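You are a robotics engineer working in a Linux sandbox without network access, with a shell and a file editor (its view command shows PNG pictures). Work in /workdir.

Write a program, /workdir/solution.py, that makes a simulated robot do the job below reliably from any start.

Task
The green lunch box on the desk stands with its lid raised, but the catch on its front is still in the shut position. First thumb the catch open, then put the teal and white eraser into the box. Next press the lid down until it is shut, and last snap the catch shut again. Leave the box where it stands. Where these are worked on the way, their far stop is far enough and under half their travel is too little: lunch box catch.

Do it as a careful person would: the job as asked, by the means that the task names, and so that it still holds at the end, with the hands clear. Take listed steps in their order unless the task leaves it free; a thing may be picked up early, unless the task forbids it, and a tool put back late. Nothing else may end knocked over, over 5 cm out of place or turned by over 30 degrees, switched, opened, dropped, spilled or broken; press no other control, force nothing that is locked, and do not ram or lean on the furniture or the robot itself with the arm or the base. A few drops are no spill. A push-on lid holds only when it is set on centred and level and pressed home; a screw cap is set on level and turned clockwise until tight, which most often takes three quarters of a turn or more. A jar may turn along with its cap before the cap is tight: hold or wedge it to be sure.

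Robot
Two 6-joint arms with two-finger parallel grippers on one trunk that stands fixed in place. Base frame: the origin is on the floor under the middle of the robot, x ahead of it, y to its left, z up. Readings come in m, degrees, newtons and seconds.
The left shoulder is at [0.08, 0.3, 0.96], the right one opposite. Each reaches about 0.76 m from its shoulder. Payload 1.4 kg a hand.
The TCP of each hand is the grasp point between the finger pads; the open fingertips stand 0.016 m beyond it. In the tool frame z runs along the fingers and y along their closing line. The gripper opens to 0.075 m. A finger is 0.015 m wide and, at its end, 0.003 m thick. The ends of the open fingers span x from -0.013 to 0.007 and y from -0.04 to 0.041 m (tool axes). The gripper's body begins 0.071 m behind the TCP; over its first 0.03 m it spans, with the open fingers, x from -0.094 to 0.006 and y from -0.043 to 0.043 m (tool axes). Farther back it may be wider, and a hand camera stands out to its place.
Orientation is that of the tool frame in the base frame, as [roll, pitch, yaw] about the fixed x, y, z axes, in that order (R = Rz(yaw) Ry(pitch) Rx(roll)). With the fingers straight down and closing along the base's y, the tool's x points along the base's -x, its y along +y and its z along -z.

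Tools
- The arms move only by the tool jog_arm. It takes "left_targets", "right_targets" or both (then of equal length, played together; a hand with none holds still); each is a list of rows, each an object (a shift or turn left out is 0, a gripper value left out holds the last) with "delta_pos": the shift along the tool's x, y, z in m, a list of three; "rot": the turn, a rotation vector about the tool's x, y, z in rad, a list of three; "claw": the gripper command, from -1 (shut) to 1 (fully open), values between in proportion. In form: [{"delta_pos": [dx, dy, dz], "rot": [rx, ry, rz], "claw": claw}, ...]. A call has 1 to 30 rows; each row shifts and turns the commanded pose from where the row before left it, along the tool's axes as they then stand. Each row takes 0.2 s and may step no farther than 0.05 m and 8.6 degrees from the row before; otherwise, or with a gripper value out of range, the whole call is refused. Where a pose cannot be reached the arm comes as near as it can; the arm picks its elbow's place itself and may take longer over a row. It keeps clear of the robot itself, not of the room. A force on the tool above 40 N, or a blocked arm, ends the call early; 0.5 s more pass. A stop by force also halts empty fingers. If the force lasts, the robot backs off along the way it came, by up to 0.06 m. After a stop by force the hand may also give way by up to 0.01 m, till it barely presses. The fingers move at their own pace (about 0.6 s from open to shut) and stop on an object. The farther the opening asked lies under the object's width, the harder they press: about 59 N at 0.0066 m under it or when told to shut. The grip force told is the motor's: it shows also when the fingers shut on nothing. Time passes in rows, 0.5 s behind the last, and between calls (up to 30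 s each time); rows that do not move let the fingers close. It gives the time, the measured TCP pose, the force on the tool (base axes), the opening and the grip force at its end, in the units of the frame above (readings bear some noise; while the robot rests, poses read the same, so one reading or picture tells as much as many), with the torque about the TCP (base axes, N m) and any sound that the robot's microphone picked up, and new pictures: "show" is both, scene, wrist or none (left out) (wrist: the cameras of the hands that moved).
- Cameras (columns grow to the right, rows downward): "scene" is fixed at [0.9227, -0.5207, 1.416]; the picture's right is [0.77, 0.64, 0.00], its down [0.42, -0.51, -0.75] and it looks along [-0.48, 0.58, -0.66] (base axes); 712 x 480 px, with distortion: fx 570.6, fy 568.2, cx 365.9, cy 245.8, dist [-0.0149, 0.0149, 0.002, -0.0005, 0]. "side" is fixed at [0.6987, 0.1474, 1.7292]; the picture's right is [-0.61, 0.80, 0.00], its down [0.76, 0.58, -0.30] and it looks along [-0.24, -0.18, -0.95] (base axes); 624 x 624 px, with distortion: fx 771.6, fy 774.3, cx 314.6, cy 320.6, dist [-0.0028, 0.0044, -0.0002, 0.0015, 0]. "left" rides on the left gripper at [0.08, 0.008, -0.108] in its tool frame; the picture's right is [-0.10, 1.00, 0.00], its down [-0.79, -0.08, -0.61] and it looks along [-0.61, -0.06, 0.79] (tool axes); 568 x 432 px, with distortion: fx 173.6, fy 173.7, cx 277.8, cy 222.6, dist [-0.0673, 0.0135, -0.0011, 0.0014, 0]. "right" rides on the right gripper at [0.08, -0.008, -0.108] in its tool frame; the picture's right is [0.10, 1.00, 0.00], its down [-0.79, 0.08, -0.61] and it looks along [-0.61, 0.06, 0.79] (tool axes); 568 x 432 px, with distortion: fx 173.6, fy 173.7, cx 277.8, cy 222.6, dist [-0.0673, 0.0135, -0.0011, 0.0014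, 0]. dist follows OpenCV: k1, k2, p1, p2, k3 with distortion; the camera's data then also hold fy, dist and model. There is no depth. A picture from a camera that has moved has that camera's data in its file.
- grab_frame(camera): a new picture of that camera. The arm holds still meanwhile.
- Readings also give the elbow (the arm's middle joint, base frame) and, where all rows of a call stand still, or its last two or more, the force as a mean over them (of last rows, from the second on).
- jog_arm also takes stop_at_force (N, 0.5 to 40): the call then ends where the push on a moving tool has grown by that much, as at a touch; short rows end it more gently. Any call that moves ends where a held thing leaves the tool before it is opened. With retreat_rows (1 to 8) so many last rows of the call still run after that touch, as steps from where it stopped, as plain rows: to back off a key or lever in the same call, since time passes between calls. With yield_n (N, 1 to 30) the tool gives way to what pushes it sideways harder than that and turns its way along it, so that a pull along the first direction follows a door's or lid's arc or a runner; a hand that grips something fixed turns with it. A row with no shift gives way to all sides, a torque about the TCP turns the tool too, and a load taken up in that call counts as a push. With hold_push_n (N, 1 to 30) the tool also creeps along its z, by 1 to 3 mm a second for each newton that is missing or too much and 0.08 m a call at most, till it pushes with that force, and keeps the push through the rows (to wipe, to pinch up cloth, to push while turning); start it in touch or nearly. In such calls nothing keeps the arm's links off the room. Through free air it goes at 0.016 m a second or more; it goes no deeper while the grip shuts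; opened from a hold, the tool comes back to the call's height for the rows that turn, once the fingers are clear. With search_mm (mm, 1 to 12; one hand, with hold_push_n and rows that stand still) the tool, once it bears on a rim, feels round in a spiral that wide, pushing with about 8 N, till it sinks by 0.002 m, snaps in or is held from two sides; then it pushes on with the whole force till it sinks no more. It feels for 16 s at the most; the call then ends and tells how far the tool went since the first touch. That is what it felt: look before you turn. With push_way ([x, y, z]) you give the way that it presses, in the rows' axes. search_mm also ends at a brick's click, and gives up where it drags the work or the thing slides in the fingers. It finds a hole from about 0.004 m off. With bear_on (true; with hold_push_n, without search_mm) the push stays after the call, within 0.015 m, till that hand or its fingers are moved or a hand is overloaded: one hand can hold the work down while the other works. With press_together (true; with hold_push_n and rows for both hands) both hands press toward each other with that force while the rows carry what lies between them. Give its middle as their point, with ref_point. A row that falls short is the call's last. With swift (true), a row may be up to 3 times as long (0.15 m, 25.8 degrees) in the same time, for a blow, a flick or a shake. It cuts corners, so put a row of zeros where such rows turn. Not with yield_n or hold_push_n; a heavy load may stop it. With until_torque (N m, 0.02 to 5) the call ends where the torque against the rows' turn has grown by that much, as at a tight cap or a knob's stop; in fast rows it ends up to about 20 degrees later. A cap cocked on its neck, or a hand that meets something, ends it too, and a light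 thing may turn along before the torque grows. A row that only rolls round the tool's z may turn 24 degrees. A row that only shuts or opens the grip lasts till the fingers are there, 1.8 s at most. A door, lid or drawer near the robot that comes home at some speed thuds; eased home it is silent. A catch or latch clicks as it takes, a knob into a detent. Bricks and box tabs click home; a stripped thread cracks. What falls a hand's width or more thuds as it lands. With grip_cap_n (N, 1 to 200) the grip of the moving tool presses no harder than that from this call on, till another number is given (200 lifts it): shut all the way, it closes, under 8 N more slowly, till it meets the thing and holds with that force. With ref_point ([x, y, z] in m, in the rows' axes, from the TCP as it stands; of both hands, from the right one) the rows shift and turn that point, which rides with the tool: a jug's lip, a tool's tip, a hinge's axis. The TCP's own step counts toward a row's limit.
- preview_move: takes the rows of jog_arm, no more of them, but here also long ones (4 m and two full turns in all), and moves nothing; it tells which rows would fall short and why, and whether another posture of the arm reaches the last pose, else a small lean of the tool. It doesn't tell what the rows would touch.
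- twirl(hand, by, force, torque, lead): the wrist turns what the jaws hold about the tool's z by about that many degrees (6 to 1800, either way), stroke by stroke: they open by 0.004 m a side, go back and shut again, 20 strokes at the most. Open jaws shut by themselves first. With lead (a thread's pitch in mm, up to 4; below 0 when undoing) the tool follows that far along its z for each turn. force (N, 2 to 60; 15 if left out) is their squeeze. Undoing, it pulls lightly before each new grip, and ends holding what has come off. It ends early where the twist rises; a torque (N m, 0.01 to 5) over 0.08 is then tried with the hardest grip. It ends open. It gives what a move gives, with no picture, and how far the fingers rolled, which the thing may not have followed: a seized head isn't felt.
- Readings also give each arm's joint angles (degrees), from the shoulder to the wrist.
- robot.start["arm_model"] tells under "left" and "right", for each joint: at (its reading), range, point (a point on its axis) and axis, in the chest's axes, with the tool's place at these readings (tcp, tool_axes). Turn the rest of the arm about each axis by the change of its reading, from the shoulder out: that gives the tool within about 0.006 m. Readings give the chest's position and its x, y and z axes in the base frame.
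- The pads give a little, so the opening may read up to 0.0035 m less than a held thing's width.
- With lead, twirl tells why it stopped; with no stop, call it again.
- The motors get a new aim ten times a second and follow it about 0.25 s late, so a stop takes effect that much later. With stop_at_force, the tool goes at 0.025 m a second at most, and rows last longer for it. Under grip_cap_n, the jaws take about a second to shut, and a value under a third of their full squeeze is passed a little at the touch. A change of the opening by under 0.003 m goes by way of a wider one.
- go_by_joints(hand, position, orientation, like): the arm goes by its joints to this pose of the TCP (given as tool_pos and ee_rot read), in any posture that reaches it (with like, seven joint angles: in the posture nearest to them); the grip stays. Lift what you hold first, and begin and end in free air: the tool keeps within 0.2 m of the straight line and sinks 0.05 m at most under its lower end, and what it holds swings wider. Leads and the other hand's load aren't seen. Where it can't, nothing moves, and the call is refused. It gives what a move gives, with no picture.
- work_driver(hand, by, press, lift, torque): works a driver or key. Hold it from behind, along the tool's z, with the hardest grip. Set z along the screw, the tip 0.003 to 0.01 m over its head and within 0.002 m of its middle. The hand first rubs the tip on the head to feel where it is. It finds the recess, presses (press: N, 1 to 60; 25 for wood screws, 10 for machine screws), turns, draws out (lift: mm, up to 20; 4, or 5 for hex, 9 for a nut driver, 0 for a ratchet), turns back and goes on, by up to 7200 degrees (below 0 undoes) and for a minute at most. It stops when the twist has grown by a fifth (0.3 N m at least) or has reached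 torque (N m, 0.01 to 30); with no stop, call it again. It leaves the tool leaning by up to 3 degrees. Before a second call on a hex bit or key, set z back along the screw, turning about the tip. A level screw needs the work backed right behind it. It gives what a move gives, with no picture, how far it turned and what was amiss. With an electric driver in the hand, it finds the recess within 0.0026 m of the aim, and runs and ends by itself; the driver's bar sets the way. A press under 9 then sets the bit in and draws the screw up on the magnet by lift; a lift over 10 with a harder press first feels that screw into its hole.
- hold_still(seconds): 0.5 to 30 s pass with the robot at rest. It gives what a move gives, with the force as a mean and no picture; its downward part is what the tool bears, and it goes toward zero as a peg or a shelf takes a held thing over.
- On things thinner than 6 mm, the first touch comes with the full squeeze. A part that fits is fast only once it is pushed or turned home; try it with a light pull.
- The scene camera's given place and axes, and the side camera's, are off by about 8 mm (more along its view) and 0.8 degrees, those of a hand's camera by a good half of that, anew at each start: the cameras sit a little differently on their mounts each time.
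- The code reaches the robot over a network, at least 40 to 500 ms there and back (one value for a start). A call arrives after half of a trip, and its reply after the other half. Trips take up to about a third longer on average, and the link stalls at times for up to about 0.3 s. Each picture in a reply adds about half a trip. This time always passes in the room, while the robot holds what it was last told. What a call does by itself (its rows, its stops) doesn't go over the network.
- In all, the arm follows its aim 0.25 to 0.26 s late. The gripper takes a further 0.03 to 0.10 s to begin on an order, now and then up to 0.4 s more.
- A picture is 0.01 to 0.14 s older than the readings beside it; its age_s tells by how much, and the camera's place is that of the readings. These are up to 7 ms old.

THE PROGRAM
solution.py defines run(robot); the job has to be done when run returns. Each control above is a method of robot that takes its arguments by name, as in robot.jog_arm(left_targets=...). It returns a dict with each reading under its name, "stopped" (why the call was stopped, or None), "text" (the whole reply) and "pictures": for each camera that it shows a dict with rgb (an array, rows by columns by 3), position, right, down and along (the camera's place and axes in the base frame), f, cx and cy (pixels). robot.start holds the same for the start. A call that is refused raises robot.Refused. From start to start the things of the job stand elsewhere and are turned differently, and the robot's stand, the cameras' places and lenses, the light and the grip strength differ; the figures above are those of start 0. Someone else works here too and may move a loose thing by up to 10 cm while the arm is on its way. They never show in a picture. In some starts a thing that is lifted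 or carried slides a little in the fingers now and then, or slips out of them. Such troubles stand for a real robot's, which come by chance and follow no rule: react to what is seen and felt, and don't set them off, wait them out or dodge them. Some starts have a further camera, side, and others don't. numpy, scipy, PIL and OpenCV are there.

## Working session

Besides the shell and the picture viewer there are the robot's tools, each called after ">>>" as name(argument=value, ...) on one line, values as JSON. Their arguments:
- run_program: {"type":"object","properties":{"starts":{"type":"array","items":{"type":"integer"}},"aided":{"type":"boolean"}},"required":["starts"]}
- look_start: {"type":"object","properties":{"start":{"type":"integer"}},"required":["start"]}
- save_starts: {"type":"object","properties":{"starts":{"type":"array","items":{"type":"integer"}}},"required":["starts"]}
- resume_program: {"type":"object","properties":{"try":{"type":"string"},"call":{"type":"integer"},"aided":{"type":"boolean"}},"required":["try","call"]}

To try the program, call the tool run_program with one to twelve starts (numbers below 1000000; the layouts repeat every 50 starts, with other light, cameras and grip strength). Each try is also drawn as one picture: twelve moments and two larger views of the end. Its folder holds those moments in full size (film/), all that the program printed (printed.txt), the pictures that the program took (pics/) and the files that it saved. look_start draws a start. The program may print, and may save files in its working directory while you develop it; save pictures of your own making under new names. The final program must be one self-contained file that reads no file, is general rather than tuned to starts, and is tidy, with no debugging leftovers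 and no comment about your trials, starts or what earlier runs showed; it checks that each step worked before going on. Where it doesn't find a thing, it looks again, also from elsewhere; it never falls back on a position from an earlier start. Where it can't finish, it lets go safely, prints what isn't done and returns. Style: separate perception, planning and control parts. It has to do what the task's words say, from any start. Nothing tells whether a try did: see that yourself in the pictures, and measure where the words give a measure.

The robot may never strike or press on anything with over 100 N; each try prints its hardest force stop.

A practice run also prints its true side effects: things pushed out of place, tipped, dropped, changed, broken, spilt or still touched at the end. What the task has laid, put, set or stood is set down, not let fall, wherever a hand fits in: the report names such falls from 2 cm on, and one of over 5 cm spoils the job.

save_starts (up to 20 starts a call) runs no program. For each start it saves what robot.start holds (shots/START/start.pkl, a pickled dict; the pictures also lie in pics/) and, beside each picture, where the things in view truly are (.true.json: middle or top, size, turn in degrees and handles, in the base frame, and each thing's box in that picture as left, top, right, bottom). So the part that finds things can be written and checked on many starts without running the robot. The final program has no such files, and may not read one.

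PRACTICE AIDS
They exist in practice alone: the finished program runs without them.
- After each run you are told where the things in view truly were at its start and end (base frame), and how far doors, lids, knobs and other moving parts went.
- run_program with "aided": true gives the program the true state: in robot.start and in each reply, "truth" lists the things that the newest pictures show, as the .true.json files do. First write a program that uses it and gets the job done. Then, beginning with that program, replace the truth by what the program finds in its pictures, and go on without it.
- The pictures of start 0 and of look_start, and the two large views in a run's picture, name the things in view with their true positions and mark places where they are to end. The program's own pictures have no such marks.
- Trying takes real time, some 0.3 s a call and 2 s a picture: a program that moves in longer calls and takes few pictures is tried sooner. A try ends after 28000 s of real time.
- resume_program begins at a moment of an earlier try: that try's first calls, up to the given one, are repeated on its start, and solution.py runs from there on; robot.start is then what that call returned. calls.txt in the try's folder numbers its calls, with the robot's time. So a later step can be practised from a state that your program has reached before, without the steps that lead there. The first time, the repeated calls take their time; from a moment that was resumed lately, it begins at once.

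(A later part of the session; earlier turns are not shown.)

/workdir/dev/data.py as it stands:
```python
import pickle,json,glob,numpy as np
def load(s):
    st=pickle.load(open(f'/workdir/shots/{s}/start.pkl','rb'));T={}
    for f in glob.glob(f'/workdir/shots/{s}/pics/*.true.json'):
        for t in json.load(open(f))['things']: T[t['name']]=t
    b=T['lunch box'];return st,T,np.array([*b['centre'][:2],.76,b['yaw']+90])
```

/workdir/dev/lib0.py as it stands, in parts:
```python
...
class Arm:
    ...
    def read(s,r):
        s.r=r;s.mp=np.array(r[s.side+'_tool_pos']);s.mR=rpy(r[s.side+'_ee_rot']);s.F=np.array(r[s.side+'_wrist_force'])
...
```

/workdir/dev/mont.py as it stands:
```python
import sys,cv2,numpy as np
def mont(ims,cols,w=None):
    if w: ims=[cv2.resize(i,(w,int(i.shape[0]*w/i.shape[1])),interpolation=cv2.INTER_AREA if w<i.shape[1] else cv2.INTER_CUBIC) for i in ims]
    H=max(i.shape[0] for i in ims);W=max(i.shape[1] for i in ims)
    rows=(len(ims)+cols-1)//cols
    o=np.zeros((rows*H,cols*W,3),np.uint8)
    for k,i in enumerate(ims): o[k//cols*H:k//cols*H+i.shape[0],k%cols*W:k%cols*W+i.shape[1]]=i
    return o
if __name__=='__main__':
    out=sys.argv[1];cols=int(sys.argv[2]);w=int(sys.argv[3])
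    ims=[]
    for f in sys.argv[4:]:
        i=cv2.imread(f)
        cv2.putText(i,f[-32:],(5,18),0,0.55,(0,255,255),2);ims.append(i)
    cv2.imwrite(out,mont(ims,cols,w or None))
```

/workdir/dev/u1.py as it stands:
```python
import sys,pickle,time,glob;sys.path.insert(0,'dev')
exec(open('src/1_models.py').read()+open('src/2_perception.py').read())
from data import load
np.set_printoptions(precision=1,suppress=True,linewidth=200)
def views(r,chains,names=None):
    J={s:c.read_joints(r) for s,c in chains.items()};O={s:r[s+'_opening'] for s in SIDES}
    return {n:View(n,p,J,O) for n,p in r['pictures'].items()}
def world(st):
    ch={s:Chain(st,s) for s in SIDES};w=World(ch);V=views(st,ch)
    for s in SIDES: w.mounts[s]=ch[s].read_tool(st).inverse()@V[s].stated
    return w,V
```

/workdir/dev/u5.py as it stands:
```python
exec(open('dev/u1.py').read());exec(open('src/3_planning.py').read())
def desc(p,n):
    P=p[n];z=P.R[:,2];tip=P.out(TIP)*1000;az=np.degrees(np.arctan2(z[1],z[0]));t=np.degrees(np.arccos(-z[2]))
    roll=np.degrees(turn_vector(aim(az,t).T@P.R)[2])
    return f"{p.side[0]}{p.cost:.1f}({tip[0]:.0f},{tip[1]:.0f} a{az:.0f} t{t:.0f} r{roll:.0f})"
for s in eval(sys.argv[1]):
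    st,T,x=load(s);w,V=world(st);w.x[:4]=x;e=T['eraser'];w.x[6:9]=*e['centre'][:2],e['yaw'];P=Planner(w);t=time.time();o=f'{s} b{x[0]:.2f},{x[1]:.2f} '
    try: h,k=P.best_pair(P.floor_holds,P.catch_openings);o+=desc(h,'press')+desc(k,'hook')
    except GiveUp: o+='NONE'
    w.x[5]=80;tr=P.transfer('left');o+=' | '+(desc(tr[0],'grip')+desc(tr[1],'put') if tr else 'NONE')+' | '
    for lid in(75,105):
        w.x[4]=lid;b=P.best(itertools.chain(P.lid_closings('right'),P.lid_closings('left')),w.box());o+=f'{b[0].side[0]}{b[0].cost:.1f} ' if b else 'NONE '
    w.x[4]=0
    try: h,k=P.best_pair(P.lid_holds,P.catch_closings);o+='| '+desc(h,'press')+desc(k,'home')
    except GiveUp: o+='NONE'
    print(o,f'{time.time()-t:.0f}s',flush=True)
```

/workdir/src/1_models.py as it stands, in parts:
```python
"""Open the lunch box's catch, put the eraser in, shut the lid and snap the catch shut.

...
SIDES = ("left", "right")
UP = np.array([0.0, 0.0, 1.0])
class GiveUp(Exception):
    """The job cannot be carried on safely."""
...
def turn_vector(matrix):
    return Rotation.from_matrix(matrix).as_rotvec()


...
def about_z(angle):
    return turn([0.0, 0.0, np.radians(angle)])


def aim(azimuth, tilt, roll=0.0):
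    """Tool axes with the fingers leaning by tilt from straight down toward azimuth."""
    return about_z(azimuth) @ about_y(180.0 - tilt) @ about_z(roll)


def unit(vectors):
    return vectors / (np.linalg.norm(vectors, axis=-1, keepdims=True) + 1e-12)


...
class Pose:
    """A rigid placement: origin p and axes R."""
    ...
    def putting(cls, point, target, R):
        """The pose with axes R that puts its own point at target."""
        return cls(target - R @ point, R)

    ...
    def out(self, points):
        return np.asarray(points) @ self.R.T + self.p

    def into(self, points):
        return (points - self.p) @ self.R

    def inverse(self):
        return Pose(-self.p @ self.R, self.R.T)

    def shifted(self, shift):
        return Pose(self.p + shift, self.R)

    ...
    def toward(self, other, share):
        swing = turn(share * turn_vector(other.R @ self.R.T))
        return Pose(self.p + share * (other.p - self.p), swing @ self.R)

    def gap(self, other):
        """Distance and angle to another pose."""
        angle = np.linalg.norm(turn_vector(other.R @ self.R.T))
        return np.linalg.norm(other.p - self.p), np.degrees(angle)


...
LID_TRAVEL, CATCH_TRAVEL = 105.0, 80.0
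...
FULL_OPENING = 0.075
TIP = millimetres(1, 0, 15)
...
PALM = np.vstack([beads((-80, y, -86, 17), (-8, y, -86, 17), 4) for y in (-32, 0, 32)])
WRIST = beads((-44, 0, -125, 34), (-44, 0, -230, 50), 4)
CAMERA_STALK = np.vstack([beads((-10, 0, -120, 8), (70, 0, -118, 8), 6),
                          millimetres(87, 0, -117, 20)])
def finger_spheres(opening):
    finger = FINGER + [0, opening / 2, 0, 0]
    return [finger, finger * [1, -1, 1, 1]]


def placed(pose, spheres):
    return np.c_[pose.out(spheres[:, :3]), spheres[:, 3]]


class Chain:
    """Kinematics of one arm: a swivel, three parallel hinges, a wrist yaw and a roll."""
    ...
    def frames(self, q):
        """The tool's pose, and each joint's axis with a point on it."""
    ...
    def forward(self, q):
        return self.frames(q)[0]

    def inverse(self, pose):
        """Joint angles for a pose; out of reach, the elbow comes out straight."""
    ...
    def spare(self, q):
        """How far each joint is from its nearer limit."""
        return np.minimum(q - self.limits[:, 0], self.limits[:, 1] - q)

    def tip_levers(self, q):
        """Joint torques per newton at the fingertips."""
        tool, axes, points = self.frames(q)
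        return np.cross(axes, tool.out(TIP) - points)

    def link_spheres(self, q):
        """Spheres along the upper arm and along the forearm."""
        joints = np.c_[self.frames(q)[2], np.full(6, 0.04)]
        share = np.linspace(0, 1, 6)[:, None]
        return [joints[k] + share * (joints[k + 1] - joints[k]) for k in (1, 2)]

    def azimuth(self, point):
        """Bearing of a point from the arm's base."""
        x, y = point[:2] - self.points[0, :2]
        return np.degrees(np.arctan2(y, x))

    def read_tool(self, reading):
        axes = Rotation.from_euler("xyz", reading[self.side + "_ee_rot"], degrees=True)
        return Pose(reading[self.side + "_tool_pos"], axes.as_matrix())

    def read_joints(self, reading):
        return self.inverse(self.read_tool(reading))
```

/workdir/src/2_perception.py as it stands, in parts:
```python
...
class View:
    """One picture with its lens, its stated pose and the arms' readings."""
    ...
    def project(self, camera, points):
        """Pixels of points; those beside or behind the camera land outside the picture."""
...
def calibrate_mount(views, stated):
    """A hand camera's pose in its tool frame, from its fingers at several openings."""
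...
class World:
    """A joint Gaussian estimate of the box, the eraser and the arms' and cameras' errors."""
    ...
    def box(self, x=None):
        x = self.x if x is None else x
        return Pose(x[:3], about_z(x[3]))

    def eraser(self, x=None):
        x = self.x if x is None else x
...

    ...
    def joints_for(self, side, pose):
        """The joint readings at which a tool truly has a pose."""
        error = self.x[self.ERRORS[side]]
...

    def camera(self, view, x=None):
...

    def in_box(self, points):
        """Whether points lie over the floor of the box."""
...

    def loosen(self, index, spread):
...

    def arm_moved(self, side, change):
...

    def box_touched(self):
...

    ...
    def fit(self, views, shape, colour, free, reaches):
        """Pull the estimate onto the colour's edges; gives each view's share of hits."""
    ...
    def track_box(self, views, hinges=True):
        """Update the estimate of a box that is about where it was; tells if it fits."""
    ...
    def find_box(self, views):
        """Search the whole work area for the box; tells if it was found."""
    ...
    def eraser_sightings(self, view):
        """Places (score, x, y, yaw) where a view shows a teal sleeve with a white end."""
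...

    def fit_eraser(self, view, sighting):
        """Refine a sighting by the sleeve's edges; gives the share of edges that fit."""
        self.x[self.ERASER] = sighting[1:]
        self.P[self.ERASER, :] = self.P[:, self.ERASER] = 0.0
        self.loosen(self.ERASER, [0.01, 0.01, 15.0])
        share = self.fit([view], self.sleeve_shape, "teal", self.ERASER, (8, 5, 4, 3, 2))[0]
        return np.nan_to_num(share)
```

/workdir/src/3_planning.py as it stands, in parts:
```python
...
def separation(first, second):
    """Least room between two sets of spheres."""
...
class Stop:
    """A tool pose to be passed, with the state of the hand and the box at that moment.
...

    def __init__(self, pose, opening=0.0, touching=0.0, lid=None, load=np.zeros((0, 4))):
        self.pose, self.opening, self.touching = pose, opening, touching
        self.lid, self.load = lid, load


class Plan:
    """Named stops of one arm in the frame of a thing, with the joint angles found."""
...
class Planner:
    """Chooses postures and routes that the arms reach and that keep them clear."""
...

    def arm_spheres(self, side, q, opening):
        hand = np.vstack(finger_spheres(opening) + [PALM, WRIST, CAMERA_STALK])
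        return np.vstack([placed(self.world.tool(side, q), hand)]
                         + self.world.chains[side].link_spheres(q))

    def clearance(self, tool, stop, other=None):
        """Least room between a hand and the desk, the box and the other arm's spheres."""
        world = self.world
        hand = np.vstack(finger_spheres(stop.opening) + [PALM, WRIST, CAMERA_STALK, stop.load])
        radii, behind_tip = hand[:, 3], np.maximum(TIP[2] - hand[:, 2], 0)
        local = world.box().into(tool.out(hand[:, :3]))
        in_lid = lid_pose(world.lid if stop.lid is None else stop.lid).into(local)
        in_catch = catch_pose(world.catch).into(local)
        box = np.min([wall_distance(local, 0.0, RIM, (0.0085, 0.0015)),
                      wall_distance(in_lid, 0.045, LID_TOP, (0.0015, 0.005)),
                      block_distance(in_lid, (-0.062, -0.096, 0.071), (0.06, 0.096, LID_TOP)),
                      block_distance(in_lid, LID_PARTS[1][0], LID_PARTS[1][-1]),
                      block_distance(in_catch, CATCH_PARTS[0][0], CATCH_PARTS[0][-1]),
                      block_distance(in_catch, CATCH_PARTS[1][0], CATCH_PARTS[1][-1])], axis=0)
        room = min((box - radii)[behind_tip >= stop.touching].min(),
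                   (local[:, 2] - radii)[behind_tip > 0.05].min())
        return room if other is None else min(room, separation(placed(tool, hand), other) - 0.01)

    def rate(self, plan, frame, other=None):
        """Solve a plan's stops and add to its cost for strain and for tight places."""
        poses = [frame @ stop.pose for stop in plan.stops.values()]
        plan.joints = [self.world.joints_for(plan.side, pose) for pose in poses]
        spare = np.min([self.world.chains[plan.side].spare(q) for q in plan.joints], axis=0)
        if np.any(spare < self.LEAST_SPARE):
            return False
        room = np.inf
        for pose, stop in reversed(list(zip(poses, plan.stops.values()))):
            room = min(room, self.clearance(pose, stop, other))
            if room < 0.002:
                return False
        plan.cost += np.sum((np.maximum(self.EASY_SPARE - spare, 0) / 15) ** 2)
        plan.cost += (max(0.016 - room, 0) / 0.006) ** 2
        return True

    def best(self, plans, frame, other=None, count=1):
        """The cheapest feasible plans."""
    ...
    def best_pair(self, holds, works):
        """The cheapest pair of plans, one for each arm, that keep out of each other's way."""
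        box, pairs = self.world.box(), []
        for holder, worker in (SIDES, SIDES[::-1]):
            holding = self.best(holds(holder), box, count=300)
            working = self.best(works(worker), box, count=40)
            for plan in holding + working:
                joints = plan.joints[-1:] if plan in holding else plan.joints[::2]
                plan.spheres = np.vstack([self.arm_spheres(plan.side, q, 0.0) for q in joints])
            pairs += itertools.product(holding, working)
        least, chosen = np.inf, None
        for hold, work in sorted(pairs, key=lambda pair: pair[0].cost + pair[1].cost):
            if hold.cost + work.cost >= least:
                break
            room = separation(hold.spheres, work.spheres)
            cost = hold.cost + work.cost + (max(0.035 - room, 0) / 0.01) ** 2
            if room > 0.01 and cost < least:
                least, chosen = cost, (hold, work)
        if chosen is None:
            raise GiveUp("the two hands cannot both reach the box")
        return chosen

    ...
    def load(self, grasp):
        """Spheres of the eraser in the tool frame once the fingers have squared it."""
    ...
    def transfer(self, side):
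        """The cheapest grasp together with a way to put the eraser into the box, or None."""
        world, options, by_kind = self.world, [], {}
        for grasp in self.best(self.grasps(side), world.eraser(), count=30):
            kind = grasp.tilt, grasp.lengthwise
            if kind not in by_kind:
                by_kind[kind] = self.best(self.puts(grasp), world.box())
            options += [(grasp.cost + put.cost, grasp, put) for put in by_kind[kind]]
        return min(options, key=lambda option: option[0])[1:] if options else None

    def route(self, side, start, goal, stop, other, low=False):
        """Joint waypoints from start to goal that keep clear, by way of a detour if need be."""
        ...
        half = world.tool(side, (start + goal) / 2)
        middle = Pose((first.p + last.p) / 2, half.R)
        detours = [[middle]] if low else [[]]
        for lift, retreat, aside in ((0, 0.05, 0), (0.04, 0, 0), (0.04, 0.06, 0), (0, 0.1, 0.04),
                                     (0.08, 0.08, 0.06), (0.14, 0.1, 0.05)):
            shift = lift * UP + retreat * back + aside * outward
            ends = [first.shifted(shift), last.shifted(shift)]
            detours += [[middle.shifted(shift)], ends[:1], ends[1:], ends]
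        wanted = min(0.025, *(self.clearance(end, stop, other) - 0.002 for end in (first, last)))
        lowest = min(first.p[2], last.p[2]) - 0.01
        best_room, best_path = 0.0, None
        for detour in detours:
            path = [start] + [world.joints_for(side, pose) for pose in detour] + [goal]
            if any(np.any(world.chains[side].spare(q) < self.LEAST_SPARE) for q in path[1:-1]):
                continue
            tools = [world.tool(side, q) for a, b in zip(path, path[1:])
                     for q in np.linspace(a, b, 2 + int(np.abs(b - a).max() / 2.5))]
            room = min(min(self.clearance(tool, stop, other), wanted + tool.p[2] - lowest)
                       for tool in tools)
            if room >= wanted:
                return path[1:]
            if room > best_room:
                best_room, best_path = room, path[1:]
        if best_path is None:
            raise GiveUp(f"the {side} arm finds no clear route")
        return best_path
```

```bash
cd /workdir; cat > dev/u7.py <<'E'
exec(open('dev/u5.py').read().split('for s in eval')[0])
for s in eval(sys.argv[1]):
    st,T,x=load(s);w,V=world(st);w.x[:4]=x;e=T['eraser'];w.x[6:9]=*e['centre'][:2],e['yaw'];P=Planner(w);t=time.time();o=f'{s} b{x[0]:.2f},{x[1]:.2f},{x[3]:.0f} e{w.x[6]:.2f},{w.x[7]:.2f},{w.x[8]:.0f}'
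    w.x[5]=80
    for side in SIDES:
        tr=P.transfer(side);o+=' | '+(f'{tr[0].cost:.1f}+{tr[1].cost:.1f} t{tr[0].tilt}{"L" if tr[0].lengthwise else ""}' if tr else '-')
    print(o,f'{time.time()-t:.0f}s',flush=True)
E
export OMP_NUM_THREADS=1; (timeout 500 python3 dev/u7.py "range(18)" > /tmp/a.txt 2>&1 & timeout 500 python3 dev/u7.py "range(18,35)" > /tmp/b.txt 2>&1; wait); cat /tmp/a.txt /tmp/b.txt
cat > dev/u8.py <<'E'
exec(open('dev/u1.py').read());exec(open('src/3_planning.py').read())
from mont import mont
ims=[]
for s,n in((8,'side'),(8,'scene')):
    st,T,x=load(s);w,V=world(st);w.find_box(list(V.values()));P=Planner(w);v=V[n];cam=w.camera(v);im=cv2.resize(v.rgb[...,::-1],None,fx=2,fy=2)
    S=P.arm_spheres('right',v.joints['right'],.075);px=v.project(cam,S[:,:3])*2;r=S[:,3]/cam.into(S[:,:3])[:,2]*v.focal[0]*2
    for p,rr in zip(px,r): cv2.circle(im,tuple(p.round().astype(int).tolist()),int(rr),(0,0,255),1)
    ims.append(im[0:620,0:560])
cv2.imwrite('dev/m1.png',mont(ims,2))
E
python3 dev/u8.py
```

```text
0 b0.66,-0.09,10 e0.59,0.17,87 | 8.0+6.7 t40 | - 7s
1 b0.52,-0.05,0 e0.43,0.15,-130 | 4.2+0.8 t40L | 0.6+0.5 t40 11s
2 b0.46,-0.06,15 e0.43,0.16,-120 | 3.6+5.8 t35L | 0.8+0.1 t40 10s
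3 b0.61,-0.10,0 e0.66,0.10,101 | 5.9+2.4 t45 | - 2s
4 b0.50,-0.09,-4 e0.65,0.17,155 | 0.7+0.6 t40 | - 2s
5 b0.57,-0.05,0 e0.46,0.17,57 | 3.8+0.6 t40L | 0.7+0.4 t40 6s
6 b0.58,-0.09,11 e0.56,0.16,140 | 1.0+1.9 t40 | - 3s
7 b0.54,-0.05,0 e0.42,0.08,145 | 0.7+0.6 t40 | 3.3+0.9 t30L 11s
8 b0.52,-0.15,0 e0.54,0.16,41 | 2.6+1.2 t40 | 2.2+0.6 t45 6s
9 b0.54,-0.12,0 e0.53,0.18,-154 | 1.6+1.0 t40 | - 4s
10 b0.60,-0.18,0 e0.49,-0.01,-97 | 3.1+9.0 t40 | 2.0+0.1 t40 8s
11 b0.57,-0.21,0 e0.57,0.14,-171 | - | - 4s
12 b0.61,-0.09,9 e0.57,0.21,65 | 6.3+2.9 t35 | - 6s
13 b0.52,-0.15,7 e0.53,0.15,-129 | 4.6+2.2 t40 | 1.3+0.7 t45 9s
14 b0.50,-0.08,12 e0.59,0.12,113 | 2.0+2.3 t40 | - 5s
15 b0.53,-0.14,3 e0.66,0.15,-133 | 4.7+2.2 t45 | - 4s
16 b0.54,-0.12,-12 e0.67,0.05,57 | 4.6+1.3 t45L | - 1s
17 b0.53,-0.20,-10 e0.58,0.03,-115 | 3.7+7.8 t40L | 4.4+0.2 t40 5s
18 b0.56,-0.04,-2 e0.63,0.19,-77 | 4.0+0.6 t40L | - 3s
19 b0.50,-0.09,11 e0.45,0.12,-116 | 3.4+5.0 t35L | 0.9+0.1 t40 8s
20 b0.50,-0.17,10 e0.48,0.20,157 | 0.7+2.6 t40 | 5.2+1.1 t45L 6s
21 b0.58,-0.19,1 e0.44,0.04,-118 | - | 0.9+0.1 t40 8s
22 b0.51,-0.09,-1 e0.47,0.24,-163 | 1.1+0.8 t40 | - 5s
23 b0.59,-0.06,4 e0.47,0.23,146 | 1.1+0.8 t40 | 6.5+1.1 t45L 5s
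24 b0.46,-0.15,-11 e0.53,0.10,-46 | 0.9+0.6 t40 | 3.7+0.6 t40L 4s
25 b0.52,-0.20,7 e0.60,0.05,152 | 1.2+3.0 t45 | 8.4+0.5 t45 3s
26 b0.56,-0.21,-2 e0.61,0.04,37 | 5.7+7.0 t40 | 1.1+0.6 t45 4s
27 b0.57,-0.15,-15 e0.67,0.04,-109 | 4.5+3.9 t45L | - 1s
28 b0.45,-0.13,10 e0.51,0.12,86 | 4.9+3.4 t25 | 5.8+0.2 t40L 10s
29 b0.61,-0.10,0 e0.57,0.13,-12 | 0.4+3.2 t35 | - 4s
30 b0.51,-0.17,-11 e0.50,0.12,-42 | 0.9+1.4 t40 | 3.7+0.6 t40L 5s
31 b0.53,-0.13,-4 e0.52,0.23,-39 | 1.2+0.7 t40 | - 3s
32 b0.47,-0.07,-9 e0.45,0.29,105 | 3.3+1.1 t30L | - 6s
33 b0.59,-0.10,0 e0.48,0.09,-174 | 1.0+2.5 t35 | 1.4+0.2 t40 5s
34 b0.53,-0.11,10 e0.57,0.24,100 | 6.0+2.1 t40 | - 7s
```

View /workdir/dev/m1.png

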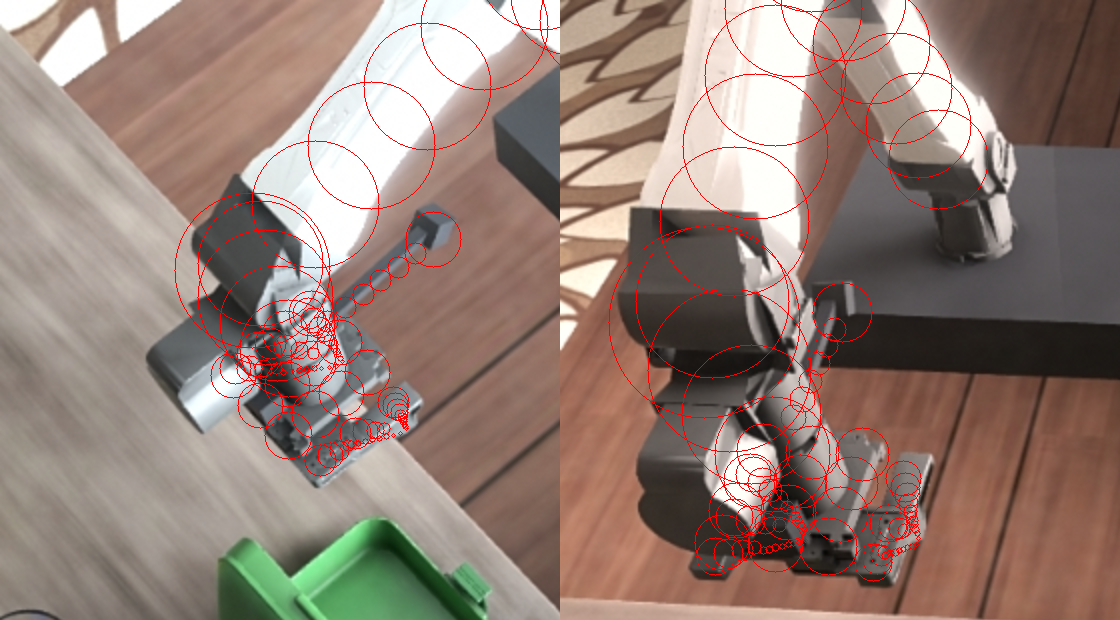

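```bash
cd /workdir; python3 - <<'E'
s=open('src/1_models.py').read()
s=s.replace('''        """Spheres along the upper arm and along the forearm."""
        joints = np.c_[self.frames(q)[2], np.full(6, 0.04)]
        share = np.linspace(0, 1, 6)[:, None]
        return [joints[k] + share * (joints[k + 1] - joints[k]) for k in (1, 2)]
''','''        """Spheres along the upper arm, the forearm and the motor that stands off the wrist."""
        tool, axes, points = self.frames(q)
        wrist = tool.out(self.tool.into(self.wrist))
        ends = [points[1:3], points[2:4], (wrist, wrist + 0.07 * axes[4])]
        share = np.arange(6)[:, None] / 5
        return [np.c_[a + share * (b - a), np.full(6, 0.038)] for a, b in ends]
''')
open('src/1_models.py','w').write(s)
s=open('src/3_planning.py').read()
a=s.index('    def arm_spheres');b=s.index('        in_lid = ')
s=s[:a]+'''    def arm_spheres(self, side, q, stop):
        hand = np.vstack(finger_spheres(stop.opening) + [PALM, WRIST, CAMERA_STALK, stop.load])
        return np.vstack([placed(self.world.tool(side, q), hand)]
                         + self.world.chains[side].link_spheres(q))

    def clearance(self, side, q, stop, other=None):
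        """Least room between an arm and the desk, the box and the other arm's spheres."""
        world = self.world
        spheres, tool = self.arm_spheres(side, q, stop), world.tool(side, q)
        radii, behind_tip = spheres[:, 3], np.maximum(TIP[2] - tool.into(spheres[:, :3])[:, 2], 0)
        local = world.box().into(spheres[:, :3])
'''+s[b:]
s=s.replace("separation(placed(tool, hand), other)","separation(spheres, other)")
s=s.replace('''        poses = [frame @ stop.pose for stop in plan.stops.values()]
        plan.joints = [self.world.joints_for(plan.side, pose) for pose in poses]
''','''        stops = list(plan.stops.values())
        plan.joints = [self.world.joints_for(plan.side, frame @ stop.pose) for stop in stops]
''').replace('''        for pose, stop in reversed(list(zip(poses, plan.stops.values()))):
            room = min(room, self.clearance(pose, stop, other))''','''        for q, stop in zip(plan.joints[::-1], stops[::-1]):
            room = min(room, self.clearance(plan.side, q, stop, other))''')
s=s.replace("self.arm_spheres(plan.side, q, 0.0) for q in joints","self.arm_spheres(plan.side, q, Stop()) for q in joints")
s=s.replace("def __init__(self, pose, opening=0.0,","def __init__(self, pose=None, opening=0.0,")
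s=s.replace("self.clearance(end, stop, other) - 0.002 for end in (first, last)","self.clearance(side, q, stop, other) - 0.002 for q in (start, goal)")
s=s.replace('''            tools = [world.tool(side, q) for a, b in zip(path, path[1:])
                     for q in np.linspace(a, b, 2 + int(np.abs(b - a).max() / 2.5))]
            room = min(min(self.clearance(tool, stop, other), wanted + tool.p[2] - lowest)
                       for tool in tools)
''','''            room = min(min(self.clearance(side, q, stop, other),
                           wanted + world.tool(side, q).p[2] - lowest)
                       for a, b in zip(path, path[1:])
                       for q in np.linspace(a, b, 2 + int(np.abs(b - a).max() / 2.5)))
''')
s=s.rstrip()+'''

    def way_out(self, side, q, stop):
        """The end of a straight move that takes a hand away from whatever is near it."""
        world, tool = self.world, self.world.tool(side, q)
        back = -about_z(world.box_yaw)[:, 0]

        def room(shift):
            path = [world.joints_for(side, tool.shifted(share * shift))
                    for share in np.linspace(0.15, 1, 7)]
            if world.chains[side].spare(path[-1]).min() < 3:
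                return -np.inf
            rooms = [self.clearance(side, q, stop) for q in path]
            return min(rooms) + 0.2 * min(rooms[-1], 0.03)

        shifts = [0.065 * UP, 0.065 * UP + 0.02 * back, -0.08 * tool.R[:, 2],
                  0.04 * UP + 0.05 * back, 0.01 * UP + 0.06 * back]
        return tool.shifted(max(shifts, key=room))

    def rest(self, side):
        """The joint angles at which an arm waits, clear of the work."""
        sign = 1 if side == "left" else -1
        return self.world.joints_for(
            side, Pose([0.33, sign * 0.36, self.world.desk + 0.17], aim(-sign * 5, 10)))

    def lookouts(self, side, point):
        """Ways to hold a hand's camera so that it sees a point of the desk past the fingers."""
        bearing = self.world.chains[side].azimuth(point)
        for swing, tilt, short, height in itertools.product(
                (0, -25, 25), (10, 20, 30, 40), (0.03, 0.07, 0.11), (0.09, 0.13)):
            R = aim(bearing + swing, tilt)
            tip = point + height * UP - (short - 0.04) * about_z(bearing + swing)[:, 0]
            cost = (swing / 25) ** 2 + (tilt / 25) ** 2 + (short / 0.08) ** 2 + (height / 0.1) ** 2
            yield Plan(side, cost, look=Stop(Pose.putting(TIP, tip, R), FULL_OPENING))


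'''
open('src/3_planning.py','w').write(s)
E
cat > src/4_control.py <<'E'
# --------------------------------------------------------------------------------------
# Control
# --------------------------------------------------------------------------------------

class Retry(Exception):
    """This attempt at a step has failed; the step may be begun again."""


class Rig:
    """The link to the robot: makes its calls and keeps the latest readings."""

    def __init__(self, robot):
        self.robot, self.reading, self.sounds = robot, robot.start, ""
        self.cameras = [name for name in ("scene", "side") if name in robot.start["pictures"]]
        self.world = World({side: Chain(robot.start, side) for side in SIDES})
        self.joints = {side: chain.read_joints(robot.start)
                       for side, chain in self.world.chains.items()}
        self.arms = {side: Arm(self, side) for side in SIDES}

    def call(self, name, **arguments):
        reply = getattr(self.robot, name)(**arguments)
        if "left_tool_pos" in reply:
            self.reading = reply
            for side, chain in self.world.chains.items():
                q = chain.read_joints(reply)
                if np.abs(q - self.joints[side]).max() > 0.1:
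                    self.world.arm_moved(side, q - self.joints[side])
                self.joints[side] = q
        self.sounds += " ".join(str(value) for key, value in reply.items() if "sound" in key)
        return reply

    def view(self, name, reply=None):
        reply = reply or self.call("grab_frame", camera=name)
        openings = {side: arm.opening for side, arm in self.arms.items()}
        return View(name, reply["pictures"][name], dict(self.joints), openings)

    def calibrate(self):
        """Find how the hand cameras sit, by watching the fingers open and shut."""
        views = {side: [] for side in SIDES}
        for claw in (0.9, 0.35, -0.2, -0.75):
            rows = [dict(claw=claw)] * 3
            reply = self.call("jog_arm", left_targets=rows, right_targets=rows, show="wrist")
            for side in SIDES:
                self.arms[side].claw = claw
                views[side].append(self.view(side, reply))
        for side, chain in self.world.chains.items():
            stated = chain.read_tool(self.reading).inverse() @ views[side][-1].stated
            self.world.mounts[side] = calibrate_mount(views[side], stated)


class Arm:
    """Moves one soft arm to true poses, leading its command by friction and by force."""

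    STIFFNESS = np.array([80.0, 80.0, 80.0, 10.0, 10.0, 10.0])
    FRICTION_LAG = np.array([0.15, 0.5, 0.4, 0.3, 0.18, 0.2])
    BRISK, SLOW, GENTLE = 0.03, 0.01, 0.005

    def __init__(self, rig, side):
        self.rig, self.world, self.side = rig, rig.world, side
        self.chain = rig.world.chains[side]
        self.command, self.claw = rig.joints[side], 1.0
        self.bias, self.heading = np.zeros(6), np.zeros(6)

    @property
    def q(self):
        return self.rig.joints[self.side]

    @property
    def opening(self):
        return self.rig.reading[self.side + "_opening"]

    @property
    def tool(self):
        return self.world.tool(self.side, self.q)

    @property
    def tip(self):
        return self.tool.out(TIP)

    def rows(self, start, goal, step):
        """Jog rows along a straight line in joint space, none longer than step."""
        for count in itertools.count(1):
            poses = [self.chain.forward(q) for q in np.linspace(start, goal, count + 1)]
            moves = [a.inverse() @ b for a, b in zip(poses, poses[1:])]
            if all(np.linalg.norm(move.p) <= step
                   and np.linalg.norm(turn_vector(move.R)) <= min(0.13, 6 * step)
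                   for move in moves):
                return [dict(delta_pos=move.p.tolist(), rot=turn_vector(move.R).tolist(),
                             claw=self.claw) for move in moves]

    def send(self, commands, step, **options):
        """Play joint commands; a stop on the way ends the attempt."""
        rows = []
        for command in commands:
            command = np.clip(command, self.chain.limits[:, 0] + 2, self.chain.limits[:, 1] - 2)
            rows += self.rows(self.command, command, step)
            self.command = command
        for first in range(0, len(rows), 30):
            reply = self.rig.call("jog_arm", **{self.side + "_targets": rows[first:first + 30]},
                                  **options)
            if reply["stopped"]:
                self.command, self.bias = self.q, np.zeros(6)
                raise Retry(f"the {self.side} arm was {reply['stopped']}")

    def follow(self, path, step, free=True):
        """Go through joint readings; in free air, learn what the command must lead by."""
        commands, q = [], self.q
        for goal in path:
            self.heading = np.where(np.abs(goal - q) > 0.08, np.sign(goal - q), self.heading)
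            commands.append(goal + self.bias + self.heading * self.FRICTION_LAG)
            q = goal
        self.send(commands, step)
        if free:
            self.bias = np.clip(self.bias + q - self.q, -1.5, 1.5)

    def move(self, poses, step=SLOW, free=True):
        """Go through true poses along straight lines."""
        path, start = [], self.tool
        for pose in poses:
            count = 1 + int(start.gap(pose)[0] / 0.025)
            path += [self.world.joints_for(self.side, start.toward(pose, (k + 1) / count))
                     for k in range(count)]
            start = pose
        self.follow(path, step, free)

    def settle(self, pose, tolerance=0.0015, step=SLOW):
        """Move to a true pose and take out what friction leaves of the way."""
        for _ in range(4):
            if np.linalg.norm(pose.out(TIP) - self.tip) < tolerance:
                break
            self.move([pose], step)

    def press(self, pose, force, step=SLOW):
        """Lean on what the fingertips meet at a true pose, with a force in base axes."""
        q = self.world.joints_for(self.side, pose)
        lead = np.degrees(self.chain.tip_levers(q) @ force / self.STIFFNESS)
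        self.send([q + self.bias + lead], step)

    def ease(self):
        """Take away the push while the hand stays where it is."""
        self.send([self.q + self.bias], self.SLOW)

    def set_opening(self, opening):
        """Ask for an opening, which the fingers take on during the next move."""
        self.claw = float(np.clip(2 * opening / FULL_OPENING - 1, -1, 1))

    def grip(self, opening, force=200):
        self.set_opening(opening)
        rows = [dict(claw=self.claw)] * 4
        self.rig.call("jog_arm", **{self.side + "_targets": rows}, grip_cap_n=force)


E
cat > src/5_task.py <<'E'
# --------------------------------------------------------------------------------------
# The job
# --------------------------------------------------------------------------------------

class Job:
    """The four steps, each of which is checked and begun again if it did not work."""

    HOLD_FORCE = 8.0
    GRIP_FORCE = 25
    ATTEMPTS = 4

    def __init__(self, robot):
        self.rig = Rig(robot)
        self.world, self.arms = self.rig.world, self.rig.arms
        self.planner = Planner(self.world)
        self.steps = [("open the catch", self.open_catch),
                      ("put the eraser into the box", self.stow_eraser),
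                      ("shut the lid", self.shut_lid),
                      ("snap the catch shut", self.shut_catch)]

    def do(self):
        self.rig.calibrate()
        self.find_box()
        while self.steps:
            for attempt in range(self.ATTEMPTS):
                try:
                    self.steps[0][1]()
                    break
                except Retry as trouble:
                    print(f"Trying again to {self.steps[0][0]}: {trouble}.")
                    self.withdraw()
                    self.find_box()
            else:
                raise GiveUp("every attempt failed")
            self.steps.pop(0)

    def all_views(self):
        return [self.rig.view(name) for name in self.rig.cameras + list(SIDES)]

    def find_box(self):
        views = self.all_views()
        if not self.world.find_box(views):
            raise GiveUp("the lunch box is not to be seen")

    def look(self, *arms, fixed=False, hinges=True):
        """Check the box through the arms' cameras, and through the fixed ones if asked."""
        names = [arm.side for arm in arms] + (self.rig.cameras if fixed else [])
        if not self.world.track_box([self.rig.view(name) for name in names], hinges):
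            raise Retry("the box is not where it was")

    def other_spheres(self, arm):
        other = self.arms[SIDES[arm.side == "left"]]
        return self.planner.arm_spheres(other.side, other.q, Stop(opening=other.opening))

    def travel(self, arm, q, stop, low=False):
        """Take an arm through free air to joint readings."""
        arm.follow(self.planner.route(arm.side, arm.q, q, stop, self.other_spheres(arm), low),
                   Arm.BRISK)

    def approach(self, plan, name):
        """Take an arm to a stop that lies clear of the box, and put it right by sight."""
        arm, stop = self.arms[plan.side], plan.stops[name]
        arm.set_opening(stop.opening)
        short = (self.world.box() @ stop.pose).shifted(0.012 * UP - 0.012 * self.box_axis(0))
        self.travel(arm, self.world.joints_for(arm.side, short), stop)
        self.look(arm, fixed=True)
        arm.settle(self.world.box() @ stop.pose, 0.003)
        return arm

    def box_axis(self, index):
        return self.world.box().R[:, index]

    def park(self, arm):
        rest = self.planner.rest(arm.side)
        if np.abs(rest - arm.q).max() > 3:
            self.travel(arm, rest, Stop(opening=arm.opening))

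    def withdraw(self):
        """Take both hands off the things and to their rests."""
        for arm in sorted(self.arms.values(), key=lambda arm: np.abs(arm.command - arm.q).max()):
            stop = Stop(opening=arm.opening)
            if self.planner.clearance(arm.side, arm.q, stop) < 0.02 or arm.tip[2] < self.world.desk + 0.04:
                arm.ease()
                arm.move([self.planner.way_out(arm.side, arm.q, stop)])
        for arm in self.arms.values():
            self.park(arm)

    def hold_down(self, plan):
        """Pin the box to the desk with one hand's fingertips."""
        arm = self.approach(plan, "above")
        arm.settle(self.world.box() @ plan["near"], 0.003)
        self.look(arm)
        press = self.world.box() @ plan["press"]
        arm.move([press], Arm.GENTLE, free=False)
        arm.press(press, -self.HOLD_FORCE * UP)
        self.world.box_touched()
        return arm

    def let_up(self, arm, plan):
        arm.ease()
        arm.move([arm.tool.shifted(0.015 * UP), self.world.box() @ plan["above"]])
        self.world.box_touched()

    def open_catch(self):
        world = self.world
        hold, work = self.planner.best_pair(self.planner.floor_holds, self.planner.catch_openings)
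        holder = self.hold_down(hold)
        arm = self.approach(work, "above")
        arm.settle(world.box() @ work["behind"].shifted(0.012 * UP), 0.003)
        self.look(arm)
        arm.settle(world.box() @ work["behind"], step=Arm.GENTLE)
        hook = world.box() @ work["hook"]
        pull = unit(hook.R[:, 0] - 0.5 * self.box_axis(0))
        arm.move([hook], Arm.GENTLE, free=False)
        for force in (2.5, 3.5, 4.5, 6.0, 7.5, 9.0):
            arm.press(hook, force * pull, Arm.GENTLE)
            if (hook.out(TIP) - arm.tip) @ self.box_axis(0) > 0.012:
                break
        arm.move([world.box() @ work[name] for name in ("over", "flat")], Arm.GENTLE, free=False)
        arm.press(world.box() @ work["flat"], -1.5 * UP, Arm.GENTLE)
        arm.move([world.box() @ work[name] for name in ("over", "above")])
        world.box_touched()
        self.look(arm, fixed=True)
        self.park(arm)
        self.let_up(holder, hold)
        self.park(holder)
        if world.catch < 0.8 * CATCH_TRAVEL:
            raise Retry(f"the catch stands at only {world.catch:.0f} degrees")

    def spot_eraser(self, view, near=None, least=0.6):
        """Update the eraser's place from one view; tells if it was seen there."""
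        return self.world.track_eraser(view, near, least)

    def find_eraser(self):
        views = self.all_views()
        if not self.world.track_box(views) and not self.world.find_box(views):
            raise GiveUp("the lunch box is not to be seen")
        if not self.world.find_eraser(views):
            raise GiveUp("the eraser is not to be seen")

    def stow_eraser(self):
        world = self.world
        self.find_eraser()
        options = [option for option in map(self.planner.transfer, SIDES) if option]
        if not options:
            raise GiveUp("the eraser is out of reach")
        grasp, put = min(options, key=lambda option: option[0].cost + option[1].cost)
        arm = self.arms[grasp.side]
        self.pick(arm, grasp)
        self.put(arm, put)

    def look_at_eraser(self, arm):
        view = self.rig.view(arm.side)
        self.world.track_box([view], hinges=False)
        if not self.world.track_eraser(view):
            raise Retry("the eraser is not where it was")

    def pick(self, arm, grasp):
        world, stop = self.world, grasp.stops["above"]
        arm.set_opening(FULL_OPENING)
        self.travel(arm, world.joints_for(arm.side, (world.eraser() @ stop.pose).shifted(0.015 * UP)),
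                    Stop(opening=FULL_OPENING))
        self.look_at_eraser(arm)
        arm.settle((world.eraser() @ grasp["grip"]).shifted(0.03 * UP), 0.003)
        self.look_at_eraser(arm)
        arm.set_opening(stop.opening)
        grip = world.eraser() @ grasp["grip"]
        arm.settle(grip.shifted(0.018 * UP))
        arm.settle(grip, step=Arm.GENTLE)
        arm.grip(0.0, self.GRIP_FORCE)
        if arm.opening < 0.008:
            arm.grip(stop.opening)
            raise Retry("the fingers missed the eraser")
        arm.move([grip.shifted(self.planner.CARRY_HEIGHT * UP)])

    def put(self, arm, put):
        world, stop = self.world, put.stops["above"]
        self.travel(arm, world.joints_for(arm.side, world.box() @ stop.pose), stop, low=True)
        self.look(arm)
        arm.settle((world.box() @ put["put"]).shifted(0.03 * UP), 0.003)
        arm.settle(world.box() @ put["put"], step=Arm.GENTLE)
        arm.grip(stop.opening)
        arm.move([world.box() @ stop.pose])
        world.box_touched()
        self.look(arm)
        view = self.rig.view(arm.side)
        if not world.find_eraser([view]) or not world.in_box(world.eraser().p):
            raise Retry("the eraser is not in the box")
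        self.park(arm)

    def shut_lid(self):
        world = self.world
        self.look(*self.arms.values(), fixed=True)
        plans = self.planner.best(
            itertools.chain(*map(self.planner.lid_closings, SIDES)), world.box())
        if not plans:
            raise GiveUp("the lid is out of reach")
        plan = plans[0]
        arm = self.approach(plan, "before")
        arm.settle(world.box() @ plan["around"], 0.002)
        self.look(arm)
        tipping = [name for name in plan.stops if name.startswith("tip")]
        arm.move([world.box() @ plan[name] for name in tipping], Arm.GENTLE, free=False)
        world.box_touched()
        self.look(arm, fixed=True)
        if world.lid > 66:
            raise Retry("the lid did not come forward")
        arm.set_opening(FULL_OPENING)
        lowering = [name for name in plan.stops if name.startswith("lower")]
        arm.move([world.box() @ plan[name] for name in lowering[:-1]], 0.007)
        self.look(arm)
        arm.settle(world.box() @ plan[lowering[-1]], step=Arm.GENTLE)
        arm.move([world.box() @ plan["out"]], 0.003)
        arm.move([(world.box() @ plan["out"]).shifted(0.04 * UP - 0.03 * self.box_axis(0))])
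        self.look(arm, fixed=True)
        self.park(arm)
        if world.lid > 8:
            raise Retry(f"the lid still stands at {world.lid:.0f} degrees")

    def shut_catch(self):
        world = self.world
        hold, work = self.planner.best_pair(self.planner.lid_holds, self.planner.catch_closings)
        holder = self.hold_down(hold)
        arm = self.approach(work, "before")
        self.look(arm)
        arm.settle(world.box() @ work["low"], step=Arm.GENTLE)
        arm.settle(world.box() @ work["under"], step=Arm.GENTLE)
        arm.move([world.box() @ work[name] for name in ("rising", "upright", "home")],
                 0.004, free=False)
        home = world.box() @ work["home"]
        self.rig.sounds = ""
        for force in (2.5, 4.0, 6.0):
            arm.press(home, force * self.box_axis(0), Arm.GENTLE)
            if "click" in self.rig.sounds:
                break
        arm.ease()
        arm.move([home.shifted(-0.03 * self.box_axis(0))])
        world.box_touched()
        self.look(arm, holder, fixed=True)
        self.park(arm)
        self.let_up(holder, hold)
        self.park(holder)
        self.look(*self.arms.values(), fixed=True)
        if world.catch > 8:
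            raise Retry(f"the catch still stands at {world.catch:.0f} degrees")


def run(robot):
    job = Job(robot)
    try:
        job.do()
        print("Done: the eraser is in the lunch box, and lid and catch are shut.")
    except (GiveUp, robot.Refused) as reason:
        print(f"Not done: {', '.join(name for name, _ in job.steps)} ({reason}).")
E
python3 - <<'E'
s=open('/workdir/src/2_perception.py').read()
a=s.index('    def fit_eraser')
s=s[:a]+'''    def track_eraser(self, view):
        """Update the estimate of an eraser that is about where it was; tells if it is."""
        for _, x, y, yaw in self.eraser_sightings(view):
            if np.hypot(*(self.x[6:8] - (x, y))) < 0.03 and self.fit_eraser(view, x, y, yaw):
                return True
        return False

    def find_eraser(self, views):
        """Search the whole work area for the eraser; tells if it was found."""
        sightings = [(sighting, view) for view in views for sighting in self.eraser_sightings(view)]
        for (score, x, y, yaw), view in sorted(sightings, key=lambda pair: -pair[0][0]):
            if score > 0.17 and self.fit_eraser(view, x, y, yaw):
                return True
        return False

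    def fit_eraser(self, view, x, y, yaw):
        """Refine a sighting by the sleeve's edges, and keep it if they fit."""
        before = self.x.copy(), self.P.copy()
        self.x[self.ERASER] = x, y, self.eraser_yaw + (yaw - self.eraser_yaw + 180) % 360 - 180
        self.P[self.ERASER, :] = self.P[:, self.ERASER] = 0.0
        self.loosen(self.ERASER, [0.01, 0.01, 15.0])
        self.hits = self.fit([view], self.sleeve_shape, "teal", self.ERASER, (8, 5, 4, 3, 2))
        if self.hits[0] > 0.45:
            return True
        self.x, self.P = before
        return False


'''
open('/workdir/src/2_perception.py','w').write(s)
E
cat > dev/dbg.py <<'E'


import pickle as _pk, time as _tm
np.set_printoptions(precision=1, suppress=True, linewidth=220)
_LOG = []; _T = {}; _OUT = []
def _say(*a):
    _OUT.append(' '.join(str(x) for x in a))
def _desc(P):
    z=P.R[:,2];tip=P.out(TIP)*1000;az=np.degrees(np.arctan2(z[1],z[0]));t=np.degrees(np.arccos(-z[2]))
    return f"({tip[0]:.0f},{tip[1]:.0f},{tip[2]:.0f} a{az:.0f} t{t:.0f} r{np.degrees(turn_vector(aim(az,t).T@P.R)[2]):.0f})"
def _caller():
    import sys
    f=sys._getframe(2);n=[]
    while f:
        if isinstance(f.f_locals.get('self'),Job) and f.f_code.co_name not in('do','w'): n.append(f.f_code.co_name)
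        f=f.f_back
    return '.'.join(n[::-1])
def _wrap(cls,name,after):
    old=getattr(cls,name)
    def w(self,*a,**k):
        r=old(self,*a,**k);after(self,r,*a,**k);return r
    setattr(cls,name,w)
_N=[0]
def _call(self,r,name,**k):
    _N[0]+=1
    if r.get('truth'):
        for t in (r['truth'] if isinstance(r['truth'],list) else r['truth'].values()): _T[t['name']]=t
    extra={k:v for k,v in r.items() if not k.startswith(('left','right','chest')) and k not in('text','time','truth','pictures','stops so far') and v}
    if extra: _say('   !',_N[0],extra)
_wrap(Rig,'call',_call)
def _send(self,r,*a,**k):
    J=self.chain.tip_levers(self.q);w=1/np.array([.4,1.,.8,.08,.04,.04]);F=np.linalg.lstsq(J*w[:,None],self.STIFFNESS*np.radians(self.command-self.bias-self.q)*w,rcond=None)[0]
    _say(f"{_N[0]} {self.rig.reading['time']:.0f}s {self.side[0]} {_caller()}",_desc(self.world.box().inverse()@self.tool),'F',F@self.world.box().R,f'op {self.opening*1000:.0f}')
_wrap(Arm,'send',_send)
def _truth():
    if 'lunch box' not in _T: return ''
    b=_T['lunch box'];return f" | true {b['centre'][:2]} {b['yaw']+90} tilt {b['tilt']} lid {_T.get('lunch box lid',{}).get('now')} catch {_T.get('lunch box catch',{}).get('now')}"
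_old_track=World.track_box
def _track(self,views,*a,**k):
    x,P=self.x.copy(),self.P.copy();ok=_old_track(self,views,*a,**k)
    _LOG.append(dict(n=_N[0],kind='box',x=x,P=P,after=self.x.copy(),mounts=self.mounts,truth=dict(_T),views=[_pack(v) for v in views]))
    jump=[(self.box().into(self.tool(v.name,v.joints[v.name]).out(TIP))-self.box(x).into(self.tool(v.name,v.joints[v.name],x).out(TIP)))*1000 for v in views if v.name in SIDES]
    _say(f"  {_N[0]} BOX[{len(_LOG)-1}]",ok,[v.name[:2] for v in views],np.round(np.array(self.hits)*10),'jump',*jump,f"box {self.x[0]:.3f} {self.x[1]:.3f} {self.x[3]:.1f} lid {self.lid:.1f} catch {self.catch:.1f}",_truth());return ok
World.track_box=_track
def _pack(v):
    return dict(name=v.name,joints=v.joints,openings=v.openings,picture=dict(rgb=v.rgb,position=v.stated.p,right=v.stated.R[:,0],down=v.stated.R[:,1],along=v.stated.R[:,2],f=v.focal[0],fy=v.focal[1],cx=v.centre[0],cy=v.centre[1],dist=v.distortion))
_old_fe=World.fit_eraser
def _fe(self,view,*a,**k):
    x,P=self.x.copy(),self.P.copy();ok=_old_fe(self,view,*a,**k);e=_T.get('eraser')
    _LOG.append(dict(n=_N[0],kind='eraser',x=x,P=P,after=self.x.copy(),mounts=self.mounts,truth=dict(_T),views=[_pack(view)]))
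    _say(f"  {_N[0]} ERASER[{len(_LOG)-1}]",ok,view.name,f"hits {self.hits[0]:.2f} at {self.x[6]:.3f} {self.x[7]:.3f} {self.x[8]:.0f}",e and (e['centre'],e['yaw'],e['tilt']));return ok
World.fit_eraser=_fe
_wrap(Planner,'best_pair',lambda s,r,*a:_say('PAIR',*[f'{p.side} {p.cost:.1f} {_desc(list(p.stops.values())[-1].pose)}' for p in r]))
_run=run
def run(robot):
    import traceback,builtins
    t=_tm.time();g=globals();g['print']=lambda *a:(_say('>>>',*a),builtins.print(*a))
    try: _run(robot)
    except Exception: print(traceback.format_exc()[-1500:])
    open('trace.txt','w').write('\n'.join(_OUT)+'\n');_pk.dump(dict(log=_LOG,start={k:v for k,v in robot.start.items() if k!='pictures'}),open('log.pkl','wb'))
    builtins.print('calls',_N[0],'real',round(_tm.time()-t))
E
cat > dev/build.sh <<'E'
cd /workdir; cat src/[1-5]_*.py $1 > solution.py; python3 -m pyflakes solution.py 2>/dev/null; python3 -c "import ast;ast.parse(open('solution.py').read())"
E
sh dev/build.sh dev/dbg.py
```

```text
(no output)
```

>>> run_program(starts=[8], aided=true)

```text
start 8: the program crashed; ended at 333 s after 171 calls; force stops 0; side effects: none; picture: runs/009_start8/film.png
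truly, at the start (base frame, m): lunch box catch middle [0.437, -0.15, 0.807], turned to 0.0 degrees (shut 0.0, open 80.0); eraser middle [0.541, 0.159, 0.766], turned 41.0 degrees; lunch box middle [0.515, -0.15, 0.781], turned -90.0 degrees; lunch box lid middle [0.589, -0.15, 0.881], turned to 75.0 degrees (shut 0.0, open 105.0); rear wheel middle [0.658, 0.36, 0.766], turned to 0.0 degrees (shut 0.0, open 360.0); toy car middle [0.665, 0.34, 0.773], turned -70.0 degrees; front wheel middle [0.672, 0.32, 0.766], turned to 0.0 degrees (shut 0.0, open 360.0); tumbler middle [0.73, -0.32, 0.806], turned -90.0 degrees; coin middle [0.7, 0.2, 0.761], turned -90.0 degrees; letter block middle [0.775, 0.3, 0.777], turned -102.0 degrees; notebook middle [0.74, -0.1, 0.766], turned -86.0 degrees; coin middle [0.78, 0.2, 0.761], turned -90.0 degrees; baseball cap middle [0.756, 0.487, 0.811], turned -65.0 degrees; sponge middle [0.72, -0.56, 0.778]; pencil middle [0.725, 0.04, 0.764], turned -8.0 degrees; coin middle [0.79, 0.145, 0.761], turned -90.0 degrees
truly, at the end (base frame, m): lunch box catch middle [0.444, -0.148, 0.807], turned to 0.0 degrees (shut 0.0, open 80.0); lunch box middle [0.522, -0.153, 0.781], turned -94.0 degrees; lunch box lid middle [0.52, -0.152, 0.827], turned to -0.0 degrees (shut 0.0, open 105.0); rear wheel middle [0.658, 0.36, 0.766], turned to 0.0 degrees (shut 0.0, open 360.0); toy car middle [0.665, 0.34, 0.773], turned -70.0 degrees; front wheel middle [0.672, 0.32, 0.766], turned to 0.0 degrees (shut 0.0, open 360.0); tumbler middle [0.73, -0.32, 0.806], turned -90.0 degrees; coin middle [0.7, 0.2, 0.761], turned -90.0 degrees
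truly, parts that move: lunch box catch turns from 0 (shut) to 80 (open) degrees: 0 at the start, 0 to 80 on the way, 0 at the end; lunch box lid turns from 0 (shut) to 105 (open) degrees: 75 at the start, -0 to 105 on the way, -0 at the end; rear wheel turns from 0 (shut) to 360 (open) degrees: 0 at the start, 0 to 0 on the way, 0 at the end; front wheel turns from 0 (shut) to 360 (open) degrees: 0 at the start, 0 to 0 on the way, 0 at the end
Trying again to put the eraser into the box: the eraser is not in the box.
Done: the eraser is in the lunch box, and lid and catch are shut.
Traceback (most recent call last):
  File "solution.py", line 1544, in run
    open('trace.txt','w').write('\n'.join(_OUT)+'\n');_pk.dump(dict(log=_LOG,start={k:v for k,v in robot.start.items() if k!='pictures'}),open('log.pkl','wb'))
                                                      ~~~~~~~~^^^^^^^^^^^^^^^^^^^^^^^^^^^^^^^^^^^^^^^^^^^^^^^^^^^^^^^^^^^^^^^^^^^^^^^^^^^^^^^^^^^^^^^^^^^^^^^^^
_pickle.PicklingError: Can't pickle <class '<run_path>.Pose'>: import of module '<run_path>' failed
```

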